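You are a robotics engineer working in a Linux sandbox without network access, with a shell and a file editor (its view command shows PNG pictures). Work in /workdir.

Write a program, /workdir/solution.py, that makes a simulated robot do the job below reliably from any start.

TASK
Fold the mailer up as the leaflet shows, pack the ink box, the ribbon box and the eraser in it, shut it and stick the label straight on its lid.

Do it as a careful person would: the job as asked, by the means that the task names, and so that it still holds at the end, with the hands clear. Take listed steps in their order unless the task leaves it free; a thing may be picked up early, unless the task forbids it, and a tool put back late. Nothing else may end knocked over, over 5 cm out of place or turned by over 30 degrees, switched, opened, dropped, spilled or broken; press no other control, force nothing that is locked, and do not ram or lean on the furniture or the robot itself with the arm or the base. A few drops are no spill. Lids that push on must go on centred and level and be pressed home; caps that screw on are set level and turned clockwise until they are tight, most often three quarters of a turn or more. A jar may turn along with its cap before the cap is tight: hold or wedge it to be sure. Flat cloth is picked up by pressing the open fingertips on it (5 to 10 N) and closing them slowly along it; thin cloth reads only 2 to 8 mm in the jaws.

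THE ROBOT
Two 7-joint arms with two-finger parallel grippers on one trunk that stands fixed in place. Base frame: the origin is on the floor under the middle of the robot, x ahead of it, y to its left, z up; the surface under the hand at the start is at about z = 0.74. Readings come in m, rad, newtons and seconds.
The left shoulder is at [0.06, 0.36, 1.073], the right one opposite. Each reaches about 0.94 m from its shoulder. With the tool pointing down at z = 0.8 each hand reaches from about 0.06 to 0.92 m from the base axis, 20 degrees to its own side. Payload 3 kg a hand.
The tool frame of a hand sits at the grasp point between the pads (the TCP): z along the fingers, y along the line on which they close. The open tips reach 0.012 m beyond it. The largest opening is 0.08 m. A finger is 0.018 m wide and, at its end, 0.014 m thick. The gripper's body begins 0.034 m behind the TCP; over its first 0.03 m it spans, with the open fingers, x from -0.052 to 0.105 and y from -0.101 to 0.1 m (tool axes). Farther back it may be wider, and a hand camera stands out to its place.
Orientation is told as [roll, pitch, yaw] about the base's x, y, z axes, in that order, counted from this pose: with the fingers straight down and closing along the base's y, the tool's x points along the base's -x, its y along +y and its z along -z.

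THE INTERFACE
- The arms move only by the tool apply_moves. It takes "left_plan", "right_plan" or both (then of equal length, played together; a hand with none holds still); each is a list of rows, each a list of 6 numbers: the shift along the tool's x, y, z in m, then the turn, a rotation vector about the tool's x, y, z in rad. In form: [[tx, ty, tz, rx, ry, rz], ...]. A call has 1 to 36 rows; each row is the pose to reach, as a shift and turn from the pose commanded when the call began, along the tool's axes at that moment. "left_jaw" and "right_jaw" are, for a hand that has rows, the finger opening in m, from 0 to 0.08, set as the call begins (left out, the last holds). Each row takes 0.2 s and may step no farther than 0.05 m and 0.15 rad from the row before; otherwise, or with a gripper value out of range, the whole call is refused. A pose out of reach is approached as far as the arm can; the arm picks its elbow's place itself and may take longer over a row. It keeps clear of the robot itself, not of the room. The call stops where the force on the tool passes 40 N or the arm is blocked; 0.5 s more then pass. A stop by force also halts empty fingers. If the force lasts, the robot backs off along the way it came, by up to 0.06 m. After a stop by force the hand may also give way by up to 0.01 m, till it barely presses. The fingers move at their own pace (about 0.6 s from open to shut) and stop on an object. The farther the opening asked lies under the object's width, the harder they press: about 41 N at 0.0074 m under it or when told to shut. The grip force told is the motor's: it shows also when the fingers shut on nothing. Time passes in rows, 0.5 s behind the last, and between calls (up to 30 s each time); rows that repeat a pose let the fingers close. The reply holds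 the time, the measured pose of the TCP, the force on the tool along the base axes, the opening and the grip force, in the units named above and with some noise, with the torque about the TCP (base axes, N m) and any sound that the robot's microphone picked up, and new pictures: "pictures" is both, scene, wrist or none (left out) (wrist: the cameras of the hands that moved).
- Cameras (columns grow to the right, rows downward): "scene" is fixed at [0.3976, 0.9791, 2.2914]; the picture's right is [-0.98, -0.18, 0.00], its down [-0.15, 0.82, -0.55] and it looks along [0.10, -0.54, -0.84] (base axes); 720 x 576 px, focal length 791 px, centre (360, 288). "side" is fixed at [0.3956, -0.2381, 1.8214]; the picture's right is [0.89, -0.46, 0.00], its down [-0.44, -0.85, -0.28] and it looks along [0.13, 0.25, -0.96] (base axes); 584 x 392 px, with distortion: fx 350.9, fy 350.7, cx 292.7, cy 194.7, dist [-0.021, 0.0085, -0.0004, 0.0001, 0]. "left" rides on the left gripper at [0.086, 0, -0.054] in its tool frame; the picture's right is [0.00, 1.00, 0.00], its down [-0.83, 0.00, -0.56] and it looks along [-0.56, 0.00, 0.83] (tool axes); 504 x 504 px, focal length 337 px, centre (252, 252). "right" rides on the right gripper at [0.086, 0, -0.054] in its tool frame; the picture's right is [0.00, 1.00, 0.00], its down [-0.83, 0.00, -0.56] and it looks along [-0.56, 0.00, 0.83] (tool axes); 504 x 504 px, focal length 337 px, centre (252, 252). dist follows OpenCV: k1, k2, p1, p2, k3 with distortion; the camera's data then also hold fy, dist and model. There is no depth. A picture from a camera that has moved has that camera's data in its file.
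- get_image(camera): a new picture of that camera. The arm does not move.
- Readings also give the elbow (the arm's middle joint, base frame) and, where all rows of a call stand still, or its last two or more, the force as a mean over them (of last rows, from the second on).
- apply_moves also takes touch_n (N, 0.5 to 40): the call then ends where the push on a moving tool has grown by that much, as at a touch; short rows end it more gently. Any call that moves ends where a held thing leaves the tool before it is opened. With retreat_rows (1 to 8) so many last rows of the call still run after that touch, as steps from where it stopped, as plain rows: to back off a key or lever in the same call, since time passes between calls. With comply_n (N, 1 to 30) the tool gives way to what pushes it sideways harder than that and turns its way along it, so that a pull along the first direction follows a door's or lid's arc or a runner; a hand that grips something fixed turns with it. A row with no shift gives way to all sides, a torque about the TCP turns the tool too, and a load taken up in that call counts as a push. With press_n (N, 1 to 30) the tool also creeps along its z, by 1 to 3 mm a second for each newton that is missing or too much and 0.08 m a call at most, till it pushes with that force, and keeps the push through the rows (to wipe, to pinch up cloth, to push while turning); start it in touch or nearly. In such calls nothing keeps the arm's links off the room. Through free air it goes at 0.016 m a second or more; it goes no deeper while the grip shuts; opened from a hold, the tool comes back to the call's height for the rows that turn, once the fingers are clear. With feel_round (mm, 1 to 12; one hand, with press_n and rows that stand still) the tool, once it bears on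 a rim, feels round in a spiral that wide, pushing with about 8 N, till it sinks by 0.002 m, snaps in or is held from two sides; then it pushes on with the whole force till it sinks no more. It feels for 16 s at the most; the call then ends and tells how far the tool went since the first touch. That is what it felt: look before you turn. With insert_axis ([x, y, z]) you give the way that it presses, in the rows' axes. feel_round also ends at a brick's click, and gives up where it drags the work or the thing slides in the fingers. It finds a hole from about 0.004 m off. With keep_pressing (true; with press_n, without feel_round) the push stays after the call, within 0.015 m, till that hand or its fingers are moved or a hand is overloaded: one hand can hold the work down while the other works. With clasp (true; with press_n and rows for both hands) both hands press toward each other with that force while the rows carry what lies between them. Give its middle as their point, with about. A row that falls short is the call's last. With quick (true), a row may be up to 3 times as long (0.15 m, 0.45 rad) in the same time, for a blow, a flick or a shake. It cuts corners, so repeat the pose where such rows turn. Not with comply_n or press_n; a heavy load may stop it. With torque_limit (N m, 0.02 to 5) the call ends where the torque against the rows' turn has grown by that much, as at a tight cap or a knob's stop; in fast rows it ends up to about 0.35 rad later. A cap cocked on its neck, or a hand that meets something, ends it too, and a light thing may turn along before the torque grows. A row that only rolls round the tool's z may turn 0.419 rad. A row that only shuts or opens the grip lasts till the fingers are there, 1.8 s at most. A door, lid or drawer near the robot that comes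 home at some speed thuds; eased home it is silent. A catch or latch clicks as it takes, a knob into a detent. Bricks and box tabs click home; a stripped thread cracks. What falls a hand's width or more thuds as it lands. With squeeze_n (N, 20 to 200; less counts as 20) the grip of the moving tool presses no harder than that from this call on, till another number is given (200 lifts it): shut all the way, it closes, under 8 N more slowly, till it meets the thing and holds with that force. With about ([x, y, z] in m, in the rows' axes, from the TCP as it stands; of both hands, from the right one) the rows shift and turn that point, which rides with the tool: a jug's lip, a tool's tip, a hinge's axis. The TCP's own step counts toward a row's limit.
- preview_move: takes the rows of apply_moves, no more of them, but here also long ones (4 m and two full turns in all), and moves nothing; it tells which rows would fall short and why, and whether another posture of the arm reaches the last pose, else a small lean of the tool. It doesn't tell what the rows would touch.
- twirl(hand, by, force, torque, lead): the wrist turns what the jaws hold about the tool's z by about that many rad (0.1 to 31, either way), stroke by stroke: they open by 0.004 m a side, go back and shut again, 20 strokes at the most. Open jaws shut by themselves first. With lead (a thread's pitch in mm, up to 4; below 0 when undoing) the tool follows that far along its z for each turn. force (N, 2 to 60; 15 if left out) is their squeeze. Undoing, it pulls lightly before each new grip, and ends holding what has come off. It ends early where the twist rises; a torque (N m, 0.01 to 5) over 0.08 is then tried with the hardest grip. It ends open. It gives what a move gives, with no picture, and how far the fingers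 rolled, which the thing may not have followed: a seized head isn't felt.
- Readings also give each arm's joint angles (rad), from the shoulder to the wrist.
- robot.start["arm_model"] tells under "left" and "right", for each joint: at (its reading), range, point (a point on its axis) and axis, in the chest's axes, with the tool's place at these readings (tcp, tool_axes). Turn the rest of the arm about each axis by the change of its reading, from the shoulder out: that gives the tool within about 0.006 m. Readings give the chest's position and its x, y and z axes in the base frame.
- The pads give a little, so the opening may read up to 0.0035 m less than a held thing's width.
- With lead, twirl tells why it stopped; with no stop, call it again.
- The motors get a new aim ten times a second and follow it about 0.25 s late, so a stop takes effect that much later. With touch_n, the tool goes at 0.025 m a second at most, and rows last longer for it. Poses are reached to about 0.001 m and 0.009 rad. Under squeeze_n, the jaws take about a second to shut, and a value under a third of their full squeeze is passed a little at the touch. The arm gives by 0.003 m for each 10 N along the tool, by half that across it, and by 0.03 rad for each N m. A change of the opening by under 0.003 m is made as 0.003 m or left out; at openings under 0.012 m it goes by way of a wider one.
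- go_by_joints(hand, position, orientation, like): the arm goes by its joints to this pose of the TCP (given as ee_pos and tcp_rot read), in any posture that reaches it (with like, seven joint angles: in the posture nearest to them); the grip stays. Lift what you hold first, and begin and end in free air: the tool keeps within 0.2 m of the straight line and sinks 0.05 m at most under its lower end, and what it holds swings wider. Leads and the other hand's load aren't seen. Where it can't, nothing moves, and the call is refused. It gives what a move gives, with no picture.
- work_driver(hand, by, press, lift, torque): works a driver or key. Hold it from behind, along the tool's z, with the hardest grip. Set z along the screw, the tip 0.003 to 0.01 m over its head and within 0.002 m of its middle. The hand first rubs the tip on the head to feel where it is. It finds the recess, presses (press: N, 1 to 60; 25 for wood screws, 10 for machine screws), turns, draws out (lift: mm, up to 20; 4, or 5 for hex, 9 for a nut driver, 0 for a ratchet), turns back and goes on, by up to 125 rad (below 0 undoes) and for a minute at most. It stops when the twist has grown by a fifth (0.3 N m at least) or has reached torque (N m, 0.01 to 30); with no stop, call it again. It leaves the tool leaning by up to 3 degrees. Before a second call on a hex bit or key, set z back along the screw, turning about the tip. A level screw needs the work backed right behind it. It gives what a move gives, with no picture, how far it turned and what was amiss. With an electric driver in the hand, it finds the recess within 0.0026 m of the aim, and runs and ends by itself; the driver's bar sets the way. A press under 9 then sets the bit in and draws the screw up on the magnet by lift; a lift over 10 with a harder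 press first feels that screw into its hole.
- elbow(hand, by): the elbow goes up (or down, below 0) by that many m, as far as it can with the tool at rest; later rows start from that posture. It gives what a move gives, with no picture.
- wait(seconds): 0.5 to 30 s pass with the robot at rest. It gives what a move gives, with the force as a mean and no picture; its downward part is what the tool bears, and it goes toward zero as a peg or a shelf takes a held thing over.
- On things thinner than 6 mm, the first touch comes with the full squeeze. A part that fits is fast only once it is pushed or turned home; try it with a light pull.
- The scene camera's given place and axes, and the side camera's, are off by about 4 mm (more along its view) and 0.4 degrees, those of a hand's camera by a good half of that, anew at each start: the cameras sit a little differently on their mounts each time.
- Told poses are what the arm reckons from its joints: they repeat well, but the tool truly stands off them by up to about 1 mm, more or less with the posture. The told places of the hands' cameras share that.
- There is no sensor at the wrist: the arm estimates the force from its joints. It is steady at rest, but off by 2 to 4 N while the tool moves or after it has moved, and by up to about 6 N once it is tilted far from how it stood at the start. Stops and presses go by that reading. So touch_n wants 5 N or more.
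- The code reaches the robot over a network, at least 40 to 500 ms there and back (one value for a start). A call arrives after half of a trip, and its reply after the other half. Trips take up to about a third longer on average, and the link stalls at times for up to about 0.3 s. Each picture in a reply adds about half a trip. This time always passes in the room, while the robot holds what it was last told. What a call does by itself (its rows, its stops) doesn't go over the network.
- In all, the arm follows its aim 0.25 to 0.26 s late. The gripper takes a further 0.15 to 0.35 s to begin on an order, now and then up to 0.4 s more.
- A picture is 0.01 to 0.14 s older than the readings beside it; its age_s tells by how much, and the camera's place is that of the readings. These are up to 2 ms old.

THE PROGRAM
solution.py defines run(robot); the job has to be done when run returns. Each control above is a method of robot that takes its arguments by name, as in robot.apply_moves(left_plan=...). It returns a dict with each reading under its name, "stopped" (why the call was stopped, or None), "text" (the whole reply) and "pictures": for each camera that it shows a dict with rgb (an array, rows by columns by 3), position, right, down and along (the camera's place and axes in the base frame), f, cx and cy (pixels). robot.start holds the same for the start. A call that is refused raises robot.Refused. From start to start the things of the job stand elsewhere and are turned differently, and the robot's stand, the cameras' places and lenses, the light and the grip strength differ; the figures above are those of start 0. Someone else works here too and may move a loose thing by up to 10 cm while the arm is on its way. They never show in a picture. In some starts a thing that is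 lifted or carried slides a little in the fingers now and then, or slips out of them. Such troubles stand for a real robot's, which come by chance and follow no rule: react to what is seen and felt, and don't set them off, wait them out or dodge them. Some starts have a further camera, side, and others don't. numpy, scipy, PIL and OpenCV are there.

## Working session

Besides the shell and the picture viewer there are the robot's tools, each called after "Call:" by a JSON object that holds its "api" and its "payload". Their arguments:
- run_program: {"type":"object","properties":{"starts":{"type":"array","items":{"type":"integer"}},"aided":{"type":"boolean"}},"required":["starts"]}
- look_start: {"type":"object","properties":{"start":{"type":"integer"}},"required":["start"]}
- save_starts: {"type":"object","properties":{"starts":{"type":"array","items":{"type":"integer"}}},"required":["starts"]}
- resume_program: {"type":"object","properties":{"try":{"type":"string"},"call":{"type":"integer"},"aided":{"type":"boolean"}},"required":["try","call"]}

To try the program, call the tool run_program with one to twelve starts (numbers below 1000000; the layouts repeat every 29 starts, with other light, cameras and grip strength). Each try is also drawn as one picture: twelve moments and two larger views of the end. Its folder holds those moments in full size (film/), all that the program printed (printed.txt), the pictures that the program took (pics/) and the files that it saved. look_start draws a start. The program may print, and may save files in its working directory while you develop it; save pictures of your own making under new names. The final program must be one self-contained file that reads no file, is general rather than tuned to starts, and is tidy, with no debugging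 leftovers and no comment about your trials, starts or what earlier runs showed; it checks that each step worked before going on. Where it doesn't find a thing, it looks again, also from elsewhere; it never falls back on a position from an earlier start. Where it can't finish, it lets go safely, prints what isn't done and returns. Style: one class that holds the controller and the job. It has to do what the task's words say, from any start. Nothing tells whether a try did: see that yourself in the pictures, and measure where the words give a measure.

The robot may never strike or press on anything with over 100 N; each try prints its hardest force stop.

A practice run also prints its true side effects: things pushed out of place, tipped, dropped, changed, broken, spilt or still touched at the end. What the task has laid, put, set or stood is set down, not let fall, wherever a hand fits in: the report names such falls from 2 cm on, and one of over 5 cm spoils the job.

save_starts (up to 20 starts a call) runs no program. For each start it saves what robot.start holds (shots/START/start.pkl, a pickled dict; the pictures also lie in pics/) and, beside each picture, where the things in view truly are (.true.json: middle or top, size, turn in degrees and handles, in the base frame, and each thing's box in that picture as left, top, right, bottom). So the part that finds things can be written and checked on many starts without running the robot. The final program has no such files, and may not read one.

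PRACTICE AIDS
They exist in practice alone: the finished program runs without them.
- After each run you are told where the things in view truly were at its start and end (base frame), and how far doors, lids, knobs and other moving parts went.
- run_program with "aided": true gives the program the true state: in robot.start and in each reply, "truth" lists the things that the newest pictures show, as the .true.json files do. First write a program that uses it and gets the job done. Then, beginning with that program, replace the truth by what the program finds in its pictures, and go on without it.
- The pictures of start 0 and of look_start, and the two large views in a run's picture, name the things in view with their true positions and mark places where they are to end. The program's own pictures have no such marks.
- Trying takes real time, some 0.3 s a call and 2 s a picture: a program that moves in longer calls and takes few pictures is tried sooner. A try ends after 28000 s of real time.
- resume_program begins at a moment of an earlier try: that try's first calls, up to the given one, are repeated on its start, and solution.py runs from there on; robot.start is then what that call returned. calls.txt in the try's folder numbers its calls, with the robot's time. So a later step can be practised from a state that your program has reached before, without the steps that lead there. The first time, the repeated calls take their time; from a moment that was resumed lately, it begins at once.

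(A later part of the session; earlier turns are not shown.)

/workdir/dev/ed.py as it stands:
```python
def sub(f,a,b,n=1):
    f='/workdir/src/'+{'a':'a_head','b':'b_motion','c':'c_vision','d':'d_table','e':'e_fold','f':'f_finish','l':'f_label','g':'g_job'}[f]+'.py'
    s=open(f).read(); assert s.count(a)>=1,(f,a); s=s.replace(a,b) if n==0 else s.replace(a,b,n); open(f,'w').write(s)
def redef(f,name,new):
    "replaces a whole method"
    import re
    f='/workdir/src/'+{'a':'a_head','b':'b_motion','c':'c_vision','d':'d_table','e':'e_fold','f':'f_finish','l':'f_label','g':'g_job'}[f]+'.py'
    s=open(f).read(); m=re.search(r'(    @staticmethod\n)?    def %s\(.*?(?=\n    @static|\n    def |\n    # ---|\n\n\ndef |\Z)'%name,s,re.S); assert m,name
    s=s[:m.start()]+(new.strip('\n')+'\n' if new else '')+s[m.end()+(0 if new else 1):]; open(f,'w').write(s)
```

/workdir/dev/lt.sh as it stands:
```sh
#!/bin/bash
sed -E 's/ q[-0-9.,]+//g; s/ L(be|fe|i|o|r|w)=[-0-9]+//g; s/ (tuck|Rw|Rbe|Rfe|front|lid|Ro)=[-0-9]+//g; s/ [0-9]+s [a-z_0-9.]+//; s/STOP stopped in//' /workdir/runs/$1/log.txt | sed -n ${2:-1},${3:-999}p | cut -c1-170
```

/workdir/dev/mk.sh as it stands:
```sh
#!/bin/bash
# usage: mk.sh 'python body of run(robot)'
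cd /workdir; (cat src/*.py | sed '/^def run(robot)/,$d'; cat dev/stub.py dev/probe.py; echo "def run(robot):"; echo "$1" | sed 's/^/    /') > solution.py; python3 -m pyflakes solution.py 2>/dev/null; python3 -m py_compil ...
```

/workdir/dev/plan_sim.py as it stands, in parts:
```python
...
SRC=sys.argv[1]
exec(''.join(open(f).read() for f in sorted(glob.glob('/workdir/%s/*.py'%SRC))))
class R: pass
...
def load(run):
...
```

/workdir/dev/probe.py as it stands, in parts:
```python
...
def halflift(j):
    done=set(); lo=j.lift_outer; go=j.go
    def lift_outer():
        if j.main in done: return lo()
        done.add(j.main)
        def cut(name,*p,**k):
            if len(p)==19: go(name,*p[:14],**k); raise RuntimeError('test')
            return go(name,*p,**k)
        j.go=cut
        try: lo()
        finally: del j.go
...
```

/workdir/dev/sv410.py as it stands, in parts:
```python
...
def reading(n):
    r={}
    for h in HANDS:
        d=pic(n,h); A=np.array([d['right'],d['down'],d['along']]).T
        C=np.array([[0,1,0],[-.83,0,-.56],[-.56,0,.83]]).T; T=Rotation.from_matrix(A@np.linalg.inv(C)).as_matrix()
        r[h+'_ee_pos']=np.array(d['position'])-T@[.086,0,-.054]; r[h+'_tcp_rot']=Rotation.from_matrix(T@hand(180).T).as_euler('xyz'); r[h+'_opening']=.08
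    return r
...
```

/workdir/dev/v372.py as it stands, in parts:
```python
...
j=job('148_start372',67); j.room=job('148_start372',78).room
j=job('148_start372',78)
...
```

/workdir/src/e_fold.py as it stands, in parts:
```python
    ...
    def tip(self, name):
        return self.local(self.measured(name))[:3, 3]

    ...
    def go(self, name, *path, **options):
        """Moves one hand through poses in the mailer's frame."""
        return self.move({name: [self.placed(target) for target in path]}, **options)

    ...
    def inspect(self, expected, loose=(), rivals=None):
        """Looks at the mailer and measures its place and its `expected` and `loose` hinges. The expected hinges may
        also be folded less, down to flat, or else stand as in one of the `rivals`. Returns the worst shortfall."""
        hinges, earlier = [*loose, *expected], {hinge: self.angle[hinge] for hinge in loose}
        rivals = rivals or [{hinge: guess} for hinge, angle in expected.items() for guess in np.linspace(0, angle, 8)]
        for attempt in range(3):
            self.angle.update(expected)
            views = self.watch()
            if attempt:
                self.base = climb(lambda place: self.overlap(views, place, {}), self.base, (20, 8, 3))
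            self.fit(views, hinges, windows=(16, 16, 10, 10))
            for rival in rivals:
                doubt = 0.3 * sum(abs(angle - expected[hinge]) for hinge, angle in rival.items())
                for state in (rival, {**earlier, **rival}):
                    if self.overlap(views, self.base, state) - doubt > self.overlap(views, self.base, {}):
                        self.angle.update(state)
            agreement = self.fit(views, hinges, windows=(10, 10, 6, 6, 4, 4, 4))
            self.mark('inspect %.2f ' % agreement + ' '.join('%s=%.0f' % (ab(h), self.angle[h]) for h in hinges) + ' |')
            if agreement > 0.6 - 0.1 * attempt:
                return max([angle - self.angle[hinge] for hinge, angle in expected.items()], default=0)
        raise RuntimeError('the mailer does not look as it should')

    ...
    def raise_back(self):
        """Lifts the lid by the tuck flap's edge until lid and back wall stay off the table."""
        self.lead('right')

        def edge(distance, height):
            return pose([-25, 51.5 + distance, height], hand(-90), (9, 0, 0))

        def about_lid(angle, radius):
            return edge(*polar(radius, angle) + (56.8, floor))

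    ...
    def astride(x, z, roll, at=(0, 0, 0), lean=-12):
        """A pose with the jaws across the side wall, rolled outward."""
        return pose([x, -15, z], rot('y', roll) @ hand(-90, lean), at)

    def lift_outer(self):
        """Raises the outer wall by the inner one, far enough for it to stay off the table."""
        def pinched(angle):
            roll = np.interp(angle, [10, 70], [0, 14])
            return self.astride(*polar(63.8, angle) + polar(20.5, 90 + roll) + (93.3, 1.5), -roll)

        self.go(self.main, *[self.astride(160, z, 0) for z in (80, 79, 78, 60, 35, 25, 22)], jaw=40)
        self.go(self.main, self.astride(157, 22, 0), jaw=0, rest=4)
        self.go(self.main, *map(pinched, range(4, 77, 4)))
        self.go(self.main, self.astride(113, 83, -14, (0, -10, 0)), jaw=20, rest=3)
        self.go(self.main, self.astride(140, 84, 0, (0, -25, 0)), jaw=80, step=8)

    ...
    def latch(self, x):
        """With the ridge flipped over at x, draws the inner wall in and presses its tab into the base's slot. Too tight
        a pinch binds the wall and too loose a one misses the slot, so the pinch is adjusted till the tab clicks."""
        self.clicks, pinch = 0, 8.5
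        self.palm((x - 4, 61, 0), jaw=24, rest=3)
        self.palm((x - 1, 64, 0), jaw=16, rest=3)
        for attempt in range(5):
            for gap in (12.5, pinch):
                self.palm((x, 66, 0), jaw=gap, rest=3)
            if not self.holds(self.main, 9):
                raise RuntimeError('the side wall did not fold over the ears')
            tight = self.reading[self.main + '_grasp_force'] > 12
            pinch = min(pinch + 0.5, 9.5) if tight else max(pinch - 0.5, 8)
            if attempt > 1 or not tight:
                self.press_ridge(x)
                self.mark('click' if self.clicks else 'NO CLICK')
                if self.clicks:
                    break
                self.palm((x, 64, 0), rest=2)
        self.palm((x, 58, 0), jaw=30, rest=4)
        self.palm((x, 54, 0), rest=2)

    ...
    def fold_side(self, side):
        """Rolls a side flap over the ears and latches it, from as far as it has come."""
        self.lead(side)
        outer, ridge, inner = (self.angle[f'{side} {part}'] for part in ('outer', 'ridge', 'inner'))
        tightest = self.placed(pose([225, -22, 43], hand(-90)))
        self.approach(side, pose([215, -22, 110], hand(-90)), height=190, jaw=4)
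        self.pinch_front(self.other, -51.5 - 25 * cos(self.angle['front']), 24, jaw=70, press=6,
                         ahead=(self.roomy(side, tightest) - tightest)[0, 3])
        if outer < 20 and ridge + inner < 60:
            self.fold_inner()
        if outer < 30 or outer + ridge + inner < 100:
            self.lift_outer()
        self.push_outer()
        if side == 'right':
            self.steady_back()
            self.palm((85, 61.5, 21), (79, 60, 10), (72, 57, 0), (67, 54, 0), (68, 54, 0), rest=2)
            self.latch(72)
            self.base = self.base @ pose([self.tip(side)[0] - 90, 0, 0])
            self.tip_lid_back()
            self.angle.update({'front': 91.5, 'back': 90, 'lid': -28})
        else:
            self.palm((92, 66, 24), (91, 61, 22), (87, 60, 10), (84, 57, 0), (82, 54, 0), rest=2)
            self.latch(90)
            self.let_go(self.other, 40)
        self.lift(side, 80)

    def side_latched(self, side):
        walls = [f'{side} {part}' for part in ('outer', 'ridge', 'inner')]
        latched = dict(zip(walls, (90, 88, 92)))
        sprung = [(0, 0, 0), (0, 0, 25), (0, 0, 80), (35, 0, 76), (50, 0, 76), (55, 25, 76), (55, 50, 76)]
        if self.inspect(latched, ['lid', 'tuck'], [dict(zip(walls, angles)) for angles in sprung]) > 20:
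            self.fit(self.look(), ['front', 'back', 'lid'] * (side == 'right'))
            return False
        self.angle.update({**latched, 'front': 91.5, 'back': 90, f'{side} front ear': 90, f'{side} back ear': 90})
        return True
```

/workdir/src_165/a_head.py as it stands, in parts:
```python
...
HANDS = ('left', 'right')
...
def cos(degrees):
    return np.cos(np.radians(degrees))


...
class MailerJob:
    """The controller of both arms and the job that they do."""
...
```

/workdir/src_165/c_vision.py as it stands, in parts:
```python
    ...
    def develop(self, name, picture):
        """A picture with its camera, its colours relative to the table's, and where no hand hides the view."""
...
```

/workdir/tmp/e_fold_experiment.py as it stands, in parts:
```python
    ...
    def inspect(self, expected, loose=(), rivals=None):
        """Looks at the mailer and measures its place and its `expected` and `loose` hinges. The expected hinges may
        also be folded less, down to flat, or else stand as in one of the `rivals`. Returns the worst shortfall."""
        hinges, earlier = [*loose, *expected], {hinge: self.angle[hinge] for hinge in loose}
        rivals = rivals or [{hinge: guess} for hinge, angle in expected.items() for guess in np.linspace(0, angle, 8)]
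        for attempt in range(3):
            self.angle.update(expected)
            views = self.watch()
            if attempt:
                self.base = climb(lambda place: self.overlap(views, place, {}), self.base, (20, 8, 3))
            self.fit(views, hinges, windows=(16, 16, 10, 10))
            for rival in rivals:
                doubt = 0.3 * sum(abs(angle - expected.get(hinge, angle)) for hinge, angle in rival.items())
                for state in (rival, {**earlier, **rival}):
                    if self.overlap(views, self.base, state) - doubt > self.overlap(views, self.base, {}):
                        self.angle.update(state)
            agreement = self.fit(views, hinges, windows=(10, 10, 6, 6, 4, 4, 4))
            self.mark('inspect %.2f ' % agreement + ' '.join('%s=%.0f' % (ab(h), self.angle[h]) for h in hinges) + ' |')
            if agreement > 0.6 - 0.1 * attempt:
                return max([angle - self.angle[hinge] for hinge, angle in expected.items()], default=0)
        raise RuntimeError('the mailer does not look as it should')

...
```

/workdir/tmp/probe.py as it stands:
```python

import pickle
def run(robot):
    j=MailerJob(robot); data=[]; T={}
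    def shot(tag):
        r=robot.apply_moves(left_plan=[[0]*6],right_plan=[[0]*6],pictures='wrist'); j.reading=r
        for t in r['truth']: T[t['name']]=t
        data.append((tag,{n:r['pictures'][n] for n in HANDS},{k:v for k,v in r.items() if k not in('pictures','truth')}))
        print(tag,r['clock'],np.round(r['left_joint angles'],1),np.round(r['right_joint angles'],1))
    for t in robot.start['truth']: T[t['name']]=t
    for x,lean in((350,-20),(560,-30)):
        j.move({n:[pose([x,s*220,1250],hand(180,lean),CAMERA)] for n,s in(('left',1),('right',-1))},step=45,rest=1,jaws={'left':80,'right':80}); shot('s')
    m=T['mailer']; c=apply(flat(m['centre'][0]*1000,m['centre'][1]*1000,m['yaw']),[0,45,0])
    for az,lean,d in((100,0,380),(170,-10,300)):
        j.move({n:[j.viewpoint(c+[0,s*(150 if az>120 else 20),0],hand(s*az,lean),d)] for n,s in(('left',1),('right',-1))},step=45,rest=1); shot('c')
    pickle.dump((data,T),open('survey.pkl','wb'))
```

```bash
cd /workdir; echo openings at the inner-wall pinch:; for f in runs/1[2-6]*/log.txt; do grep "fold_side.lift_outer" $f | awk 'NR%5==2' ; done | grep -oE " o[0-9.]+g" | sort | uniq -c | sort -k1nr | head -12
cd dev; cat > e1.py <<'E'
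from ed import *
sub('e','''    def lift_outer(self):
        """Raises the outer wall by the inner one, far enough for it to stay off the table."""
''','''    def lift_outer(self, top):
        """Raises the outer wall by the inner one, whose edge stands at x = `top`, till it stays off the table."""
''')
sub('e','''        self.go(self.main, *[self.astride(160, z, 0) for z in (80, 79, 78, 60, 35, 25, 22)], jaw=40)
        self.go(self.main, self.astride(157, 22, 0), jaw=0, rest=4)
''','''        self.go(self.main, *[self.astride(np.interp(z, [35, 60], [160, top]), z, 0)
                             for z in (95, 94, 93, 60, 35, 25, 22)], jaw=40)
        self.go(self.main, self.astride(157, 22, 0), jaw=0, rest=4)
        if 1000 * self.reading[self.main + '_opening'] < 0.8:
            raise RuntimeError('the inner wall was not caught')
''')
sub('e','''            self.lift_outer()
''','''            self.lift_outer(min(93.3 + 63.8 * cos(outer) + 53 * cos(outer + ridge + inner), 160))
''')
sub('e','''abs(angle - expected[hinge]) for hinge''','''abs(angle - expected.get(hinge, angle)) for hinge''')
sub('e','''        if self.inspect(latched, ['lid', 'tuck'], [dict(zip(walls, angles)) for angles in sprung]) > 20:
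''','''        backs = [{}] + [{'back': 60, 'lid': lid, 'tuck': 0} for lid in (0, 15) if side == 'right']
        rivals = [dict(zip(walls, angles), **back) for angles in sprung for back in backs]
        if self.inspect(latched, ['lid', 'tuck'], rivals) > 20:
''')
E
python3 e1.py; cd ..; sed -n '/def overlap/,/^    def [a-z_]*(self.*$/p' src/c_vision.py | head -24
cat > dev/v410.py <<'E'
# replays side_latched on saved looks
import sys,pickle,glob,re,time,numpy as np
exec(''.join(open(f).read() for f in sorted(glob.glob('/workdir/%s/*.py'%sys.argv[1]))))
def ab(n): return n if ' ' not in n else n[0].upper()+''.join(w[0] for w in n.split()[1:])
class R: pass
def one(run,n,side):
    D={h:pickle.load(open(f'/workdir/runs/{run}/look_{n:03d}_{h}.pkl','rb')) for h in HANDS}
    r=R(); r.start=D['left'][2]; j=MailerJob(r); j.__dict__.update(pickle.loads(pickle.dumps(D['left'][3]))); log=[]; j.mark=log.append
    j.look=j.watch=lambda: [j.develop(h,D[h][1]) for h in HANDS]
    t=time.time()
    try: res=j.side_latched(side)
    except RuntimeError as e: res='ERR'
    T={k[7:]:round(v['now']) for k,v in D['left'][4].items() if 'now' in v and (side in k and 'wall' in k or k[7:] in('lid','back wall'))}
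    return f"{run} {n} {side} {res} {log[-1]} back={j.angle['back']:.0f} lid={j.angle['lid']:.0f} {time.time()-t:.1f}s {list(T.items())}"
jobs=[]
for m in sorted(glob.glob('/workdir/runs/%s/marks.txt'%sys.argv[2])):
    run=m.split('/')[-2]; last=-9
    for l in open(m):
        x=re.match(r'\[(\d+)\] \d+s inspect .* Ro=\S+ Rr=\S+ Ri=\S+ \|',l)
        if x:
            n=int(x.group(1))
            if n-last>6: jobs.append((run,n,'right'))
            last=n
from multiprocessing import Pool
with Pool(4) as p:
    for o in p.starmap(one,jobs): print(o.replace('right ','').replace(' wall','').replace("'",''))
E
nproc; python3 dev/v410.py src '16[78]_*' | cut -c1-190
```

```text
openings at the inner-wall pinch:
     14  o2.7g
      8  o2.6g
      6  o2.5g
      4  o2.4g
      4  o2.8g
      4  o2.9g
      3  o80.1g
      1  o19.8g
      1  o79.8g
    def overlap(self, views, place, angle):
        """How well the model covers the card in the views, were it in this place and these hinges changed."""
        frames = self.panel_frames(place, {**self.angle, **angle})
        return sum((2 * view['card'][self.silhouette(view, frames) & view['clear'] > 0] - 1).sum() for view in views)

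    def find_item(self, views, item):
2
167_start410 311 False inspect 0.79 lid=16 tuck=0 Ro=25 Rr=3 Ri=80 | back=63 lid=15 2.5s [(inner, 82), (lid, 15), (wall top, 1)]
167_start410 340 False inspect 0.86 lid=12 tuck=5 Ro=35 Rr=4 Ri=80 | back=59 lid=14 2.5s [(inner, 82), (lid, 15), (wall top, 2), (outer, 35)]
167_start410 386 True inspect 0.85 lid=-31 tuck=1 Ro=90 Rr=88 Ri=92 | back=90 lid=-31 1.6s [(wall top, 88), (lid, -28), (outer, 90), (inner, 91)]
167_start411 273 False inspect 0.94 lid=15 tuck=-0 Ro=22 Rr=1 Ri=81 | back=63 lid=14 2.3s [(inner, 80), (lid, 14), (wall top, 1)]
167_start411 391 False inspect 0.76 lid=-12 tuck=4 Ro=13 Rr=9 Ri=96 | back=57 lid=-7 2.0s [(inner, 93), (lid, -4), (wall top, 12)]
168_start410 358 False inspect 0.77 lid=18 tuck=2 Ro=24 Rr=1 Ri=79 | back=57 lid=20 2.1s [(inner, 79), (lid, 20), (wall top, 2)]
168_start410 479 False inspect 0.49 lid=-64 tuck=30 Ro=13 Rr=12 Ri=93 | back=51 lid=-2 4.7s [(inner, 93), (lid, 6), (wall top, 12), (outer, 10)]
168_start410 610 False inspect 0.50 lid=-58 tuck=25 Ro=11 Rr=8 Ri=89 | back=67 lid=-24 5.4s [(lid, 28), (inner, 87), (back, 35), (wall top, 11)]
168_start410 617 False inspect 0.48 lid=-13 tuck=28 Ro=10 Rr=9 Ri=88 | back=41 lid=16 5.6s [(inner, 87), (lid, 28), (wall top, 11), (outer, 8)]
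168_start410 653 ERR inspect 0.18 lid=-70 tuck=48 Ro=31 Rr=-3 Ri=73 | back=66 lid=-70 5.0s [(inner, 92), (wall top, 8), (outer, 9)]
168_start411 269 False inspect 0.78 lid=19 tuck=0 Ro=22 Rr=0 Ri=79 | back=60 lid=18 2.1s [(inner, 77), (lid, 17), (wall top, 2)]
168_start411 320 True inspect 0.88 lid=-30 tuck=-1 Ro=91 Rr=88 Ri=92 | back=90 lid=-30 1.4s [(wall top, 88), (lid, -28), (outer, 90), (inner, 91)]
```

```bash
cd /workdir/dev; cat > e1.py <<'E'
from ed import *
sub('e','''        sprung = [(0, 0, 0), (0, 0, 25), (0, 0, 80), (35, 0, 76), (50, 0, 76), (55, 25, 76), (55, 50, 76)]
''','''        sprung = [(0, 0, 0), (0, 0, 25), (0, 0, 80), (15, 10, 90), (35, 0, 76), (50, 0, 76), (55, 25, 76), (55, 50, 76)]
''')
E
python3 e1.py; cd ..; export OMP_NUM_THREADS=1; python3 dev/v410.py src '16[78]_*' | cut -c1-110; python3 dev/v410.py src '1[2-6][02-69]_*' > tmp/new.txt;  python3 dev/v410.py src_165 '1[2-6][02-69]_*' > tmp/old.txt; wc -l tmp/new.txt; grep -c " True " tmp/new.txt tmp/old.txt; diff <(cut -d'|' -f1 tmp/old.txt) <(cut -d'|' -f1 tmp/new.txt); grep -v " True " tmp/new.txt | cut -c1-190
```

```text
167_start410 311 False inspect 0.79 lid=16 tuck=0 Ro=25 Rr=3 Ri=80 | back=63 lid=15 1.8s [(inner, 82), (lid, 1
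167_start410 340 False inspect 0.86 lid=12 tuck=5 Ro=35 Rr=4 Ri=80 | back=59 lid=14 2.1s [(inner, 82), (lid, 1
167_start410 386 True inspect 0.85 lid=-31 tuck=1 Ro=90 Rr=88 Ri=92 | back=90 lid=-31 1.6s [(wall top, 88), (l
167_start411 273 False inspect 0.94 lid=15 tuck=-0 Ro=22 Rr=1 Ri=82 | back=63 lid=14 1.7s [(inner, 80), (lid, 
167_start411 391 False inspect 0.76 lid=-12 tuck=4 Ro=13 Rr=9 Ri=97 | back=57 lid=-7 2.2s [(inner, 93), (lid, 
168_start410 358 False inspect 0.77 lid=18 tuck=2 Ro=24 Rr=1 Ri=79 | back=57 lid=20 1.7s [(inner, 79), (lid, 2
168_start410 479 False inspect 0.49 lid=-65 tuck=30 Ro=13 Rr=12 Ri=93 | back=52 lid=-3 5.5s [(inner, 93), (lid
168_start410 610 False inspect 0.49 lid=-58 tuck=25 Ro=11 Rr=8 Ri=89 | back=67 lid=-23 5.8s [(lid, 28), (inner
168_start410 617 False inspect 0.50 lid=-13 tuck=28 Ro=10 Rr=9 Ri=89 | back=41 lid=17 5.2s [(inner, 87), (lid,
168_start410 653 ERR inspect 0.18 lid=-70 tuck=48 Ro=31 Rr=-3 Ri=73 | back=66 lid=-70 4.8s [(inner, 92), (wall
168_start411 269 False inspect 0.78 lid=19 tuck=0 Ro=22 Rr=0 Ri=79 | back=60 lid=18 1.6s [(inner, 77), (lid, 1
168_start411 320 True inspect 0.88 lid=-30 tuck=-1 Ro=91 Rr=88 Ri=92 | back=90 lid=-30 1.0s [(wall top, 88), (
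55 tmp/new.txt
tmp/new.txt:54
tmp/old.txt:54
41c41
< 156_start384 55 ERR inspect 0.31 lid=-54 tuck=39 Ro=9 Rr=11 Ri=89 
---
> 156_start384 55 ERR inspect 0.37 lid=1 tuck=14 Ro=12 Rr=11 Ri=91 
156_start384 55 ERR inspect 0.37 lid=1 tuck=14 Ro=12 Rr=11 Ri=91 | back=60 lid=1 3.5s [(lid, 35), (inner, 77), (wall top, 24), (back, 39)]
```

```bash
cd /workdir; for m in runs/16[0-8]_*/marks.txt; do r=$(dirname $m); grep "NO CLICK" $m | grep -oE "^\[[0-9]+\]" | tr -d '[]' | head -2 | while read n; do echo -n "$(basename $r) $n: "; grep -E "^\[($((n-1))|$n)\] " $r/log.txt | grep "palm" | tail -1 | sed -E 's/ q[-0-9.,]+//g; s/ (tuck|Rw|lid|Rbe|Lbe|Lfe|Rfe|front|back)=[-0-9]+//g' | cut -c1-130; done; done | head -30
```

```text
164_start380 309: [308] 635s press_ridge.palm R(70.2,-17.6,16.2) F(7,-7,29) o16.2g3 M(-18,-7,1 y4 t0) Ri=100 Ro=90 Rr=73
164_start380 383: [383] 791s press_ridge.palm L(-89.9,-18.1,16.6) F(-1,-12,30) o16.2g0 M(-1,1,1 y0 t0) Li=103 Lo=90 Lr=72 Ri=92 Ro=90 Rr=88
164_start384 306: [305] 695s press_ridge.palm R(70.9,-18.8,16.1) F(9,-8,32) o16.8g5 M(-17,-5,1 y2 t0) Ri=97 Ro=89 Rr=75
164_start384 378: [378] 856s press_ridge.palm L(-88.6,-18.1,16.8) F(-3,-5,30) o16.2g0 M(-1,1,1 y0 t0) Li=99 Lo=90 Lr=74 Ri=90 Ro=90 Rr=89
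164_start398 295: [294] 672s press_ridge.palm R(70.1,-17.9,16.7) F(3,-5,31) o16.3g0 M(-20,-5,1 y4 t0) Ri=106 Ro=90 Rr=70
164_start398 366: [366] 832s press_ridge.palm L(-88.2,-17.9,16.3) F(-3,-6,32) o16.3g0 M(-1,1,1 y1 t0) Li=99 Lo=90 Lr=73 Ri=90 Ro=90 Rr=89
167_start411 316: [315] 668s press_ridge.palm R(67.1,-20.8,6.7) F(4,-3,16) o8.1g2 M(-20,-17,2 y9 t0) Ri=154 Rr=26
167_start411 331: [330] 693s press_ridge.palm R(67.4,-21.0,6.9) F(6,-3,16) o7.8g2 M(-21,-19,2 y10 t0) Ri=154 Rr=26
168_start410 404: [403] 926s press_ridge.palm R(71.7,-19.5,6.0) F(1,-3,8) o8.4g1 M(-18,-25,2 y14 t0) Ri=154 Rr=26
168_start410 419: [418] 954s press_ridge.palm R(71.7,-19.7,6.2) F(1,-3,10) o8.0g2 M(-18,-26,2 y15 t0) Ri=154 Rr=26
168_start411 391: [391] 827s press_ridge.palm L(-90.9,-19.5,6.9) F(-0,-2,15) o8.1g0 M(1,2,1 y-0 t0) Li=154 Lo=1 Lr=26 Ri=92 Ro=90 Rr=88
168_start411 400: [400] 844s press_ridge.palm L(-90.0,-19.4,7.2) F(1,-4,15) o8.4g0 M(1,2,1 y-0 t0) Li=154 Lo=1 Lr=26 Ri=92 Ro=90 Rr=88
```

```bash
cd /workdir; for f in runs/1[2-6]*/log.txt; do grep " fold_side.palm" $f | grep -v STOP | grep -oE " [LR]\([-0-9.,]+\) F\([-0-9,]+\)" | sed -E "s#^ ([LR])\([-0-9.]+,[-0-9.]+,([-0-9]+)[0-9.]*\).*#\1 \2#"; done | sort -k1,1 -k2,2n | uniq -c | tr '\n' ';'; echo; grep -H " fold_side.palm" runs/1[2-6]*/log.txt | grep -E " [LR]\([-0-9.]+,[-0-9.]+,([0-9]|1[0-2])\.[0-9]\)" | sed -E 's/ q[-0-9.,]+//g; s/ (tuck|Rw|lid|Rbe|Lbe|Lfe|Rfe|front|back)=[-0-9]+//g' | cut -c6-160
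```

```text
      3 L 7;      1 L 8;      2 L 9;     32 L 14;     97 L 15;      3 L 16;      1 L 17;      1 L 19;      2 R 7;      1 R 8;      8 R 14;     55 R 15;      3 R 16;      1 R 17;      2 R 18;      2 R 19;      1 R 22;
129_start176/log.txt:[349] 749s fold_side.palm L(-85.8,-19.6,7.3) F(-2,-1,-1) o46.4 M(-0,2,2 y-0 t0) Ri=89 Ro=90 Rr=90
129_start176/log.txt:[350] 750s fold_side.palm L(-84.6,-19.1,7.3) F(-2,-1,4) o46.4 M(-0,2,2 y-0 t0) Ri=89 Ro=90 Rr=90
167_start411/log.txt:[300] 643s fold_side.palm R(63.3,-20.9,7.4) F(4,-0,7) o45.8g1 M(-4,-10,1 y7 t0) Ri=154 Rr=26
168_start410/log.txt:[388] 899s fold_side.palm R(67.3,-20.1,8.2) F(1,-2,3) o46.0g0 M(-6,-17,1 y11 t0) Ri=154 Ro=4 Rr=25 MOVED mailer [-15.   3.   0.] 9
168_start410/log.txt:[516] 1158s fold_side.palm R(69.8,-19.6,7.3) F(0,-1,2) o46.0g0 M(50,-62,2 y16 t1) Ri=116 Ro=12
168_start411/log.txt:[380] 809s fold_side.palm L(-84.3,-20.1,9.0) F(0,0,0) o45.8g0 M(1,2,2 y-0 t0) Li=154 Lo=3 Lr=25 Ri=92 Ro=90 Rr=88
168_start411/log.txt:[381] 810s fold_side.palm L(-82.5,-20.4,7.2) F(-1,1,2) o46.1g1 M(1,2,2 y-0 t0) Li=154 Lr=26 Ri=92 Ro=90 Rr=88
168_start411/log.txt:[463] 971s fold_side.palm L(-83.2,-19.5,9.8) F(2,0,1) o46.4g0 M(-2,-0,2 y1 t0) Li=110 Lr=7 Ri=92 Ro=90 Rr=87
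168_start411/log.txt:[464] 972s fold_side.palm L(-81.9,-19.2,8.3) F(3,1,5) o46.4g0 M(-2,-0,2 y1 t0) Li=115 Lr=4 Ri=92 Ro=90 Rr=87
```

```bash
cd /workdir/dev; cat > e1.py <<'E'
from ed import *
sub('e','''        self.clicks, pinch = 0, 8.5
''','''        if self.tip(self.main)[2] < 11:
            raise RuntimeError('the side wall is not under the palm')
        self.clicks, pinch = 0, 8.5
''')
E
python3 e1.py; cd ..; dev/mk.sh 'dev(robot,[*ALL[:3],halflift,ALL[3]])'
```

```text
(no output)
```

Call:
{"api": "run_program", "payload": {"starts": [410,411,412], "aided": true}}

```text
start 410: the program crashed; ended at 776 s after 336 calls; force stops 0; side effects: mo box front is still touched; picture: runs/169_start410/film.png
truly, at the start (base frame, m): mailer middle [0.413, -0.049, 0.741], turned 19.0 degrees; ink box middle [0.361, 0.313, 0.749], turned -81.0 degrees; mailer inside top [0.412, -0.045, 0.743], turned 19.0 degrees; ribbon box middle [0.539, 0.192, 0.748], turned 159.0 degrees; eraser middle [0.341, -0.247, 0.748], turned -28.0 degrees; label middle [0.38, -0.369, 0.799], turned -82.0 degrees; label feeder middle [0.417, -0.364, 0.775], turned -82.0 degrees; mailer front wall middle [0.44, -0.124, 0.741], turned to 0.0 degrees (shut 90.0, open 0.0); mailer left front ear middle [0.333, -0.16, 0.741], turned to -0.0 degrees (shut 90.0, open 0.0); mailer right front ear middle [0.545, -0.086, 0.741], turned to -0.0 degrees (shut 90.0, open 0.0); mailer left outer wall middle [0.298, -0.089, 0.741], turned to -0.0 degrees (shut 90.0, open 0.0); mailer left wall top middle [0.268, -0.1, 0.741], turned to -0.0 degrees (shut 90.0, open 0.0); mailer right lid wing middle [0.458, 0.135, 0.741], turned to 0.0 degrees (shut 90.0, open 0.0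); mailer left inner wall middle [0.239, -0.11, 0.741], turned to -0.0 degrees (shut 90.0, open 0.0); mailer right outer wall middle [0.529, -0.009, 0.741], turned to -0.0 degrees (shut 90.0, open 0.0); mailer right back ear middle [0.494, 0.062, 0.741], turned to 0.0 degrees (shut 90.0, open 0.0)
truly, at the end (base frame, m): mailer middle [0.378, 0.13, 0.742], turned -89.0 degrees; ink box middle [0.44, 0.459, 0.749], turned -86.0 degrees; mailer inside top [0.382, 0.13, 0.743], turned -89.0 degrees; ribbon box middle [0.561, 0.36, 0.748], turned 159.0 degrees; eraser middle [0.312, -0.266, 0.748], turned -19.0 degrees; label middle [0.38, -0.369, 0.799], turned -82.0 degrees; mailer left front ear middle [0.346, 0.225, 0.768], turned to 75.9 degrees (shut 90.0, open 0.0); mailer right inner wall middle [0.381, -0.029, 0.771], turned to 81.4 degrees (shut 90.0, open 0.0); mailer front wall middle [0.326, 0.129, 0.77], turned to 90.1 degrees (shut 90.0, open 0.0); mailer left outer wall middle [0.376, 0.252, 0.742], turned to 0.3 degrees (shut 90.0, open 0.0); mailer right wall top middle [0.38, -0.024, 0.743], turned to 3.3 degrees (shut 90.0, open 0.0); mailer left back ear middle [0.421, 0.225, 0.776], turned to 79.3 degrees (shut 90.0, open 0.0); mailer left wall top middle [0.375, 0.284, 0.742], turned to -0.5 degrees (shut 90.0, open 0.0); mailer right outer wall middle [0.38, 0.008, 0.742], turned to 0.9 degrees (shut 90.0, open 0.0); mailer right front ear middle [0.35, 0.036, 0.769], turned to 79.1 degrees (shut 90.0, open 0.0); mailer right back ear middle [0.424, 0.037, 0.776], turned to 78.7 degrees (shut 90.0, open 0.0)
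truly, parts that move: mailer front wall turns from 90 (shut) to 0 (open) degrees: 0 at the start, 0 to 151.5 on the way, 90.1 at the end; mailer left front ear turns from 90 (shut) to 0 (open) degrees: -0 at the start, -36.4 to 146.3 on the way, 75.9 at the end; mailer right front ear turns from 90 (shut) to 0 (open) degrees: -0 at the start, -36.4 to 147.1 on the way, 79.1 at the end; mailer left outer wall turns from 90 (shut) to 0 (open) degrees: -0 at the start, -0 to 0.3 on the way, 0.3 at the end; mailer left wall top turns from 90 (shut) to 0 (open) degrees: -0 at the start, -0.5 to 0.1 on the way, -0.5 at the end; mailer right lid wing turns from 90 (shut) to 0 (open) degrees: 0 at the start, 0 to 0 on the way, 0 at the end; mailer left inner wall turns from 90 (shut) to 0 (open) degrees: -0 at the start, -0 to 0.5 on the way, 0.4 at the end; mailer right outer wall turns from 90 (shut) to 0 (open) degrees: -0 at the start, -0.5 to 2.6 on the way, 0.9 at the end
Traceback (most recent call last):
  File "solution.py", line 2031, in run
    dev(robot,[*ALL[:3],halflift,ALL[3]])
    ~~~^^^^^^^^^^^^^^^^^^^^^^^^^^^^^^^^^^
  File "solution.py", line 1894, in dev
    try: (st(j) if callable(st) else eval('j.'+st))
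                                     ~~~~^^^^^^^^^
  File "<string>", line 1, in <module>
  File "solution.py", line 1769, in roll_sides
    self.ensure(lambda: self.fold_side(side), lambda: self.side_latched(side))
    ~~~~~~~~~~~^^^^^^^^^^^^^^^^^^^^^^^^^^^^^^^^^^^^^^^^^^^^^^^^^^^^^^^^^^^^^^^
  File "solution.py", line 1890, in ensure
    def ensure(*a,**k): en(*a,**k); mark('ok')
                        ~~^^^^^^^^
  File "solution.py", line 1731, in ensure
    self.attempt(step)
    ~~~~~~~~~~~~^^^^^^
  File "solution.py", line 1739, in attempt
    action()
    ~~~~~~^^
  File "solution.py", line 1769, in <lambda>
    self.ensure(lambda: self.fold_side(side), lambda: self.side_latched(side))
                        ~~~~~~~~~~~~~~^^^^^^
  File "solution.py", line 1319, in fold_side
    self.lift_outer(min(93.3 + 63.8 * cos(outer) + 53 * cos(outer + ridge + inner), 160))
    ~~~~~~~~~~~~~~~^^^^^^^^^^^^^^^^^^^^^^^^^^^^^^^^^^^^^^^^^^^^^^^^^^^^^^^^^^^^^^^^^^^^^^
TypeError: halflift.<locals>.lift_outer() takes 0 positional arguments but 1 was given

start 411: the program crashed; ended at 545 s after 256 calls; force stops 0; side effects: mo box front is still touched; picture: runs/169_start411/film.png
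truly, at the start (base frame, m): mailer middle [0.343, 0.099, 0.741], turned -89.0 degrees; ink box middle [0.6, 0.305, 0.749], turned 147.0 degrees; mailer inside top [0.347, 0.099, 0.743], turned -89.0 degrees; ribbon box middle [0.447, 0.388, 0.748], turned -24.0 degrees; eraser middle [0.38, -0.286, 0.748], turned -8.0 degrees; label middle [0.559, -0.169, 0.799], turned -73.0 degrees; label feeder middle [0.595, -0.158, 0.775], turned -73.0 degrees; mailer right lid wing middle [0.503, -0.001, 0.741], turned to 0.0 degrees (shut 90.0, open 0.0); mailer left lid wing middle [0.501, 0.204, 0.741], turned to 0.0 degrees (shut 90.0, open 0.0); mailer left back ear middle [0.42, 0.213, 0.741], turned to 0.0 degrees (shut 90.0, open 0.0); mailer right back ear middle [0.423, -0.012, 0.741], turned to 0.0 degrees (shut 90.0, open 0.0); mailer left inner wall middle [0.341, 0.284, 0.741], turned to -0.0 degrees (shut 90.0, open 0.0); leaflet middle [0.782, 0.029, 0.873], turned -88.0 degrees; mailer left wall top middle [0.341, 0.253, 0.741], turned to -0.0 degrees (shut 90.0, open 0.0); mailer right inner wall middle [0.345, -0.085, 0.741], turned to -0.0 degrees (shut 90.0, open 0.0); mailer left outer wall middle [0.342, 0.221, 0.741], turned to -0.0 degrees (shut 90.0, open 0.0)
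truly, at the end (base frame, m): mailer middle [0.377, 0.147, 0.742], turned -89.0 degrees; ink box middle [0.603, 0.389, 0.749], turned 147.0 degrees; mailer inside top [0.381, 0.147, 0.743], turned -89.0 degrees; ribbon box middle [0.472, 0.439, 0.748], turned -24.0 degrees; eraser middle [0.38, -0.286, 0.748], turned -8.0 degrees; label middle [0.559, -0.169, 0.799], turned -73.0 degrees; mailer left front ear middle [0.347, 0.243, 0.769], turned to 74.6 degrees (shut 90.0, open 0.0); mailer right inner wall middle [0.379, -0.013, 0.77], turned to 81.4 degrees (shut 90.0, open 0.0); mailer front wall middle [0.326, 0.147, 0.77], turned to 89.7 degrees (shut 90.0, open 0.0); mailer left outer wall middle [0.376, 0.269, 0.742], turned to 0.2 degrees (shut 90.0, open 0.0); mailer right wall top middle [0.379, -0.007, 0.743], turned to 1.4 degrees (shut 90.0, open 0.0); mailer left back ear middle [0.422, 0.242, 0.776], turned to 77.4 degrees (shut 90.0, open 0.0); mailer left wall top middle [0.376, 0.301, 0.742], turned to -0.3 degrees (shut 90.0, open 0.0); mailer right outer wall middle [0.379, 0.025, 0.742], turned to 1.1 degrees (shut 90.0, open 0.0); mailer right front ear middle [0.349, 0.052, 0.769], turned to 77.6 degrees (shut 90.0, open 0.0); mailer right back ear middle [0.423, 0.054, 0.776], turned to 79.6 degrees (shut 90.0, open 0.0)
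truly, parts that move: mailer right lid wing turns from 90 (shut) to 0 (open) degrees: 0 at the start, 0 to 0 on the way, -0 at the end; mailer left lid wing turns from 90 (shut) to 0 (open) degrees: 0 at the start, 0 to 0 on the way, 0 at the end; mailer left back ear turns from 90 (shut) to 0 (open) degrees: 0 at the start, -1 to 146.4 on the way, 77.4 at the end; mailer right back ear turns from 90 (shut) to 0 (open) degrees: 0 at the start, -0.9 to 150 on the way, 79.6 at the end; mailer left inner wall turns from 90 (shut) to 0 (open) degrees: -0 at the start, -0 to 0.5 on the way, 0.2 at the end; mailer left wall top turns from 90 (shut) to 0 (open) degrees: -0 at the start, -0.4 to -0 on the way, -0.3 at the end; mailer right inner wall turns from 90 (shut) to 0 (open) degrees: -0 at the start, -0.1 to 154.5 on the way, 81.4 at the end; mailer left outer wall turns from 90 (shut) to 0 (open) degrees: -0 at the start, -0 to 0.6 on the way, 0.2 at the end
trouble: a pose is out of reach
trouble: a pose is out of reach
Traceback (most recent call last):
  File "solution.py", line 2031, in run
    dev(robot,[*ALL[:3],halflift,ALL[3]])
    ~~~^^^^^^^^^^^^^^^^^^^^^^^^^^^^^^^^^^
  File "solution.py", line 1894, in dev
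    try: (st(j) if callable(st) else eval('j.'+st))
                                     ~~~~^^^^^^^^^
  File "<string>", line 1, in <module>
  File "solution.py", line 1769, in roll_sides
    self.ensure(lambda: self.fold_side(side), lambda: self.side_latched(side))
    ~~~~~~~~~~~^^^^^^^^^^^^^^^^^^^^^^^^^^^^^^^^^^^^^^^^^^^^^^^^^^^^^^^^^^^^^^^
  File "solution.py", line 1890, in ensure
    def ensure(*a,**k): en(*a,**k); mark('ok')
                        ~~^^^^^^^^
  File "solution.py", line 1731, in ensure
    self.attempt(step)
    ~~~~~~~~~~~~^^^^^^
  File "solution.py", line 1739, in attempt
    action()
    ~~~~~~^^
  File "solution.py", line 1769, in <lambda>
    self.ensure(lambda: self.fold_side(side), lambda: self.side_latched(side))
                        ~~~~~~~~~~~~~~^^^^^^
  File "solution.py", line 1319, in fold_side
    self.lift_outer(min(93.3 + 63.8 * cos(outer) + 53 * cos(outer + ridge + inner), 160))
    ~~~~~~~~~~~~~~~^^^^^^^^^^^^^^^^^^^^^^^^^^^^^^^^^^^^^^^^^^^^^^^^^^^^^^^^^^^^^^^^^^^^^^
TypeError: halflift.<locals>.lift_outer() takes 0 positional arguments but 1 was given

start 412: the program crashed; ended at 513 s after 248 calls; force stops 0; side effects: mo box front is still touched; picture: runs/169_start412/film.png
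truly, at the start (base frame, m): mailer middle [0.475, -0.048, 0.741], turned -80.0 degrees; ink box middle [0.675, 0.277, 0.749], turned 176.0 degrees; mailer inside top [0.479, -0.047, 0.743], turned -80.0 degrees; ribbon box middle [0.636, 0.173, 0.748], turned -150.0 degrees; eraser middle [0.39, -0.411, 0.748], turned -149.0 degrees; label middle [0.484, -0.345, 0.799], turned -122.0 degrees; label feeder middle [0.515, -0.365, 0.775], turned -122.0 degrees; mailer right inner wall middle [0.509, -0.229, 0.741], turned to -0.0 degrees (shut 90.0, open 0.0); mailer right wall top middle [0.503, -0.199, 0.741], turned to -0.0 degrees (shut 90.0, open 0.0); mailer right front ear middle [0.418, -0.172, 0.741], turned to -0.0 degrees (shut 90.0, open 0.0); mailer right outer wall middle [0.497, -0.168, 0.741], turned to -0.0 degrees (shut 90.0, open 0.0); mailer right back ear middle [0.573, -0.144, 0.741], turned to 0.0 degrees (shut 90.0, open 0.0); mailer front wall middle [0.397, -0.062, 0.741], turned to 0.0 degrees (shut 90.0, open 0.0); mailer left back ear middle [0.532, 0.077, 0.741], turned to 0.0 degrees (shut 90.0, open 0.0); mailer left lid wing middle [0.613, 0.082, 0.741], turned to 0.0 degrees (shut 90.0, open 0.0); mailer right lid wing middle [0.65, -0.12, 0.741], turned to 0.0 degrees (shut 90.0, open 0.0)
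truly, at the end (base frame, m): mailer middle [0.484, 0.139, 0.742], turned -88.0 degrees; ink box middle [0.687, 0.36, 0.749], turned 176.0 degrees; mailer inside top [0.488, 0.139, 0.743], turned -88.0 degrees; ribbon box middle [0.566, 0.448, 0.748], turned -150.0 degrees; eraser middle [0.39, -0.411, 0.748], turned -149.0 degrees; label middle [0.484, -0.345, 0.799], turned -122.0 degrees; mailer left front ear middle [0.451, 0.234, 0.769], turned to 75.8 degrees (shut 90.0, open 0.0); mailer right inner wall middle [0.488, -0.021, 0.771], turned to 81.1 degrees (shut 90.0, open 0.0); mailer front wall middle [0.432, 0.138, 0.77], turned to 89.8 degrees (shut 90.0, open 0.0); mailer left outer wall middle [0.48, 0.261, 0.742], turned to 0.1 degrees (shut 90.0, open 0.0); mailer right wall top middle [0.488, -0.015, 0.743], turned to 2.1 degrees (shut 90.0, open 0.0); mailer left back ear middle [0.525, 0.235, 0.776], turned to 78.6 degrees (shut 90.0, open 0.0); mailer left wall top middle [0.479, 0.293, 0.742], turned to -0.5 degrees (shut 90.0, open 0.0); mailer right outer wall middle [0.487, 0.017, 0.742], turned to 1.1 degrees (shut 90.0, open 0.0); mailer right front ear middle [0.457, 0.044, 0.769], turned to 78.4 degrees (shut 90.0, open 0.0); mailer right back ear middle [0.531, 0.046, 0.776], turned to 77.4 degrees (shut 90.0, open 0.0)
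truly, parts that move: mailer right inner wall turns from 90 (shut) to 0 (open) degrees: -0 at the start, -0.1 to 154.5 on the way, 81.1 at the end; mailer right wall top turns from 90 (shut) to 0 (open) degrees: -0 at the start, -0.6 to 15.2 on the way, 2.1 at the end; mailer right front ear turns from 90 (shut) to 0 (open) degrees: -0 at the start, -33.6 to 147.6 on the way, 78.4 at the end; mailer right outer wall turns from 90 (shut) to 0 (open) degrees: -0 at the start, -0 to 1.4 on the way, 1.1 at the end; mailer right back ear turns from 90 (shut) to 0 (open) degrees: 0 at the start, -1.1 to 146 on the way, 77.4 at the end; mailer front wall turns from 90 (shut) to 0 (open) degrees: 0 at the start, 0 to 150.8 on the way, 89.8 at the end; mailer left back ear turns from 90 (shut) to 0 (open) degrees: 0 at the start, -1.1 to 148.9 on the way, 78.6 at the end; mailer left lid wing turns from 90 (shut) to 0 (open) degrees: 0 at the start, 0 to 0.2 on the way, 0.2 at the end
Traceback (most recent call last):
  File "solution.py", line 2031, in run
    dev(robot,[*ALL[:3],halflift,ALL[3]])
    ~~~^^^^^^^^^^^^^^^^^^^^^^^^^^^^^^^^^^
  File "solution.py", line 1894, in dev
    try: (st(j) if callable(st) else eval('j.'+st))
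                                     ~~~~^^^^^^^^^
  File "<string>", line 1, in <module>
  File "solution.py", line 1769, in roll_sides
    self.ensure(lambda: self.fold_side(side), lambda: self.side_latched(side))
    ~~~~~~~~~~~^^^^^^^^^^^^^^^^^^^^^^^^^^^^^^^^^^^^^^^^^^^^^^^^^^^^^^^^^^^^^^^
  File "solution.py", line 1890, in ensure
    def ensure(*a,**k): en(*a,**k); mark('ok')
                        ~~^^^^^^^^
  File "solution.py", line 1731, in ensure
    self.attempt(step)
    ~~~~~~~~~~~~^^^^^^
  File "solution.py", line 1739, in attempt
    action()
    ~~~~~~^^
  File "solution.py", line 1769, in <lambda>
    self.ensure(lambda: self.fold_side(side), lambda: self.side_latched(side))
                        ~~~~~~~~~~~~~~^^^^^^
  File "solution.py", line 1319, in fold_side
    self.lift_outer(min(93.3 + 63.8 * cos(outer) + 53 * cos(outer + ridge + inner), 160))
    ~~~~~~~~~~~~~~~^^^^^^^^^^^^^^^^^^^^^^^^^^^^^^^^^^^^^^^^^^^^^^^^^^^^^^^^^^^^^^^^^^^^^^
TypeError: halflift.<locals>.lift_outer() takes 0 positional arguments but 1 was given
```

```bash
cd /workdir; sed -i 's/    def lift_outer():$/    def lift_outer(top):/; s/if j.main in done: return lo()/if j.main in done: return lo(top)/; s/        try: lo()$/        try: lo(top)/' dev/probe.py; grep -B1 "out of reach" runs/169_start411/log.txt | sed -E 's/ L(be|fe|i|o|r|w)=[-0-9]+//g; s/ (tuck|Rw|Rbe|Rfe|lid)=[-0-9]+//g' | cut -c1-300; echo; grep -H "out of reach" runs/1[2-6]*/log.txt | grep fold_ears | sed -E 's/ L(be|fe|i|o|r|w)=[-0-9]+//g; s/ (tuck|Rw|Rbe|Rfe|lid)=[-0-9]+//g; s/right hand out of reach, approached as far as the arm can//' | cut -c6-230; grep -l "out of reach" runs/1[4-6]*/printed.txt; grep "fold_ears" runs/169_start411/log.txt | tail -12 | cut -c1-110
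```

```text
[225] 476s attempt.fold_ears R(30.2,-25.7,21.5) F(3,2,0) o69.9g0 q-0.5,0.7,0.5 M(1,0,2 y0 t0) back=62 front=84
[226] 479s attempt.fold_ears R(70.9,-22.3,85.2) F(1,1,0) o69.9g0 q-0.7,0.6,0.6 M(1,0,2 y0 t0) front=81 | right hand out of reach, approached as far as the arm can: row 8 (row 8: the arm would meet the other arm; short by 0.006 m and 0.0 rad)
[227] 481s recover.let_go R(70.6,-22.2,85.2) F(2,1,1) o79.8g0 q-0.7,0.6,0.6 M(1,0,2 y0 t0) front=81
[228] 481s let_go.glide R(70.6,-22.2,85.2) F(2,1,1) o79.8g0 q-0.7,0.6,0.6 M(1,0,2 y0 t0) front=81 | right hand out of reach, approached as far as the arm can: row 1 (row 1: the arm would meet the other arm; short by 0.017 m and 0.0 rad)

167_start410/log.txt:[265] 614s attempt.fold_ears R(70.1,-22.5,67.4) F(0,-0,-1) o69.9g0 q-0.6,0.6,0.6 M(-1,0,2 y0 t0) front=82 | : row 7 (row 7: the arm would meet the other arm; short by 0.011 m and 0.0 rad)
167_start411/log.txt:[227] 477s attempt.fold_ears R(69.7,-22.4,65.9) F(2,1,-1) o69.9g0 q-0.6,0.6,0.6 M(0,-0,2 y0 t0) front=81 | : row 7 (row 7: the arm would meet the other arm; short by 0.012 m and 0.0 rad)
169_start411/log.txt:[226] 479s attempt.fold_ears R(70.9,-22.3,85.2) F(1,1,0) o69.9g0 q-0.7,0.6,0.6 M(1,0,2 y0 t0) front=81 | : row 8 (row 8: the arm would meet the other arm; short by 0.006 m and 0.0 rad)
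runs/166_start410/printed.txt
runs/167_start410/printed.txt
runs/167_start411/printed.txt
runs/169_start411/printed.txt
[199] 414s attempt.fold_ears L(-92.4,-59.5,20.8) F(0,-1,2) o69.9g0 q-0.8,1.5,0.3 M(1,-1,2 y0 t0) front=87 Lbe=
[200] 419s attempt.fold_ears L(-30.7,-26.5,20.4) F(-2,-1,-1) o70.2g1 q-0.8,1.2,0.3 M(1,-1,2 y0 t0) back=62 fro
[201] 421s attempt.fold_ears L(-71.1,-22.4,90.6) F(-1,-1,-2) o69.9g0 q-1.8,0.8,0.4 M(1,-1,2 y0 t0) front=80 Lb
[202] 423s fold_ears.lift R(177.8,0.6,6.9) F(1,1,0) o69.9g0 q0.2,-0.2,0.2 M(1,-1,1 y0 t0) front=80 Lbe=78 Lfe=
[219] 459s attempt.fold_ears R(120.8,55.7,24.0) F(1,-0,0) o49.9g0 q0.5,1.4,0.1 M(1,-1,2 y0 t0) Lbe=78 Lfe=75 R
[220] 464s attempt.fold_ears R(41.8,34.4,20.7) F(2,-1,3) o49.9g0 q-0.6,0.6,0.5 M(1,-1,2 y0 t0) back=62 front=8
[221] 465s attempt.fold_ears R(42.0,34.4,20.7) F(2,-2,3) o49.9g0 q-0.6,0.6,0.5 M(1,-1,2 y0 t0) back=62 front=8
[222] 468s attempt.fold_ears R(89.3,-4.9,90.6) F(1,1,-0) o49.9g0 q-0.8,0.5,0.4 M(1,-1,2 y0 t0) Lbe=78 Lfe=75 R
[223] 471s attempt.fold_ears R(91.6,-65.1,20.7) F(1,1,2) o69.9g0 q-0.7,0.9,0.5 M(1,-1,2 y0 t0) front=80 Lbe=78
[224] 476s attempt.fold_ears R(30.2,-25.7,21.5) F(3,2,0) o69.9g1 q-0.5,0.7,0.5 M(1,0,2 y0 t0) back=62 front=84
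[225] 476s attempt.fold_ears R(30.2,-25.7,21.5) F(3,2,0) o69.9g0 q-0.5,0.7,0.5 M(1,0,2 y0 t0) back=62 front=84
[226] 479s attempt.fold_ears R(70.9,-22.3,85.2) F(1,1,0) o69.9g0 q-0.7,0.6,0.6 M(1,0,2 y0 t0) front=81 Lbe=78 
```

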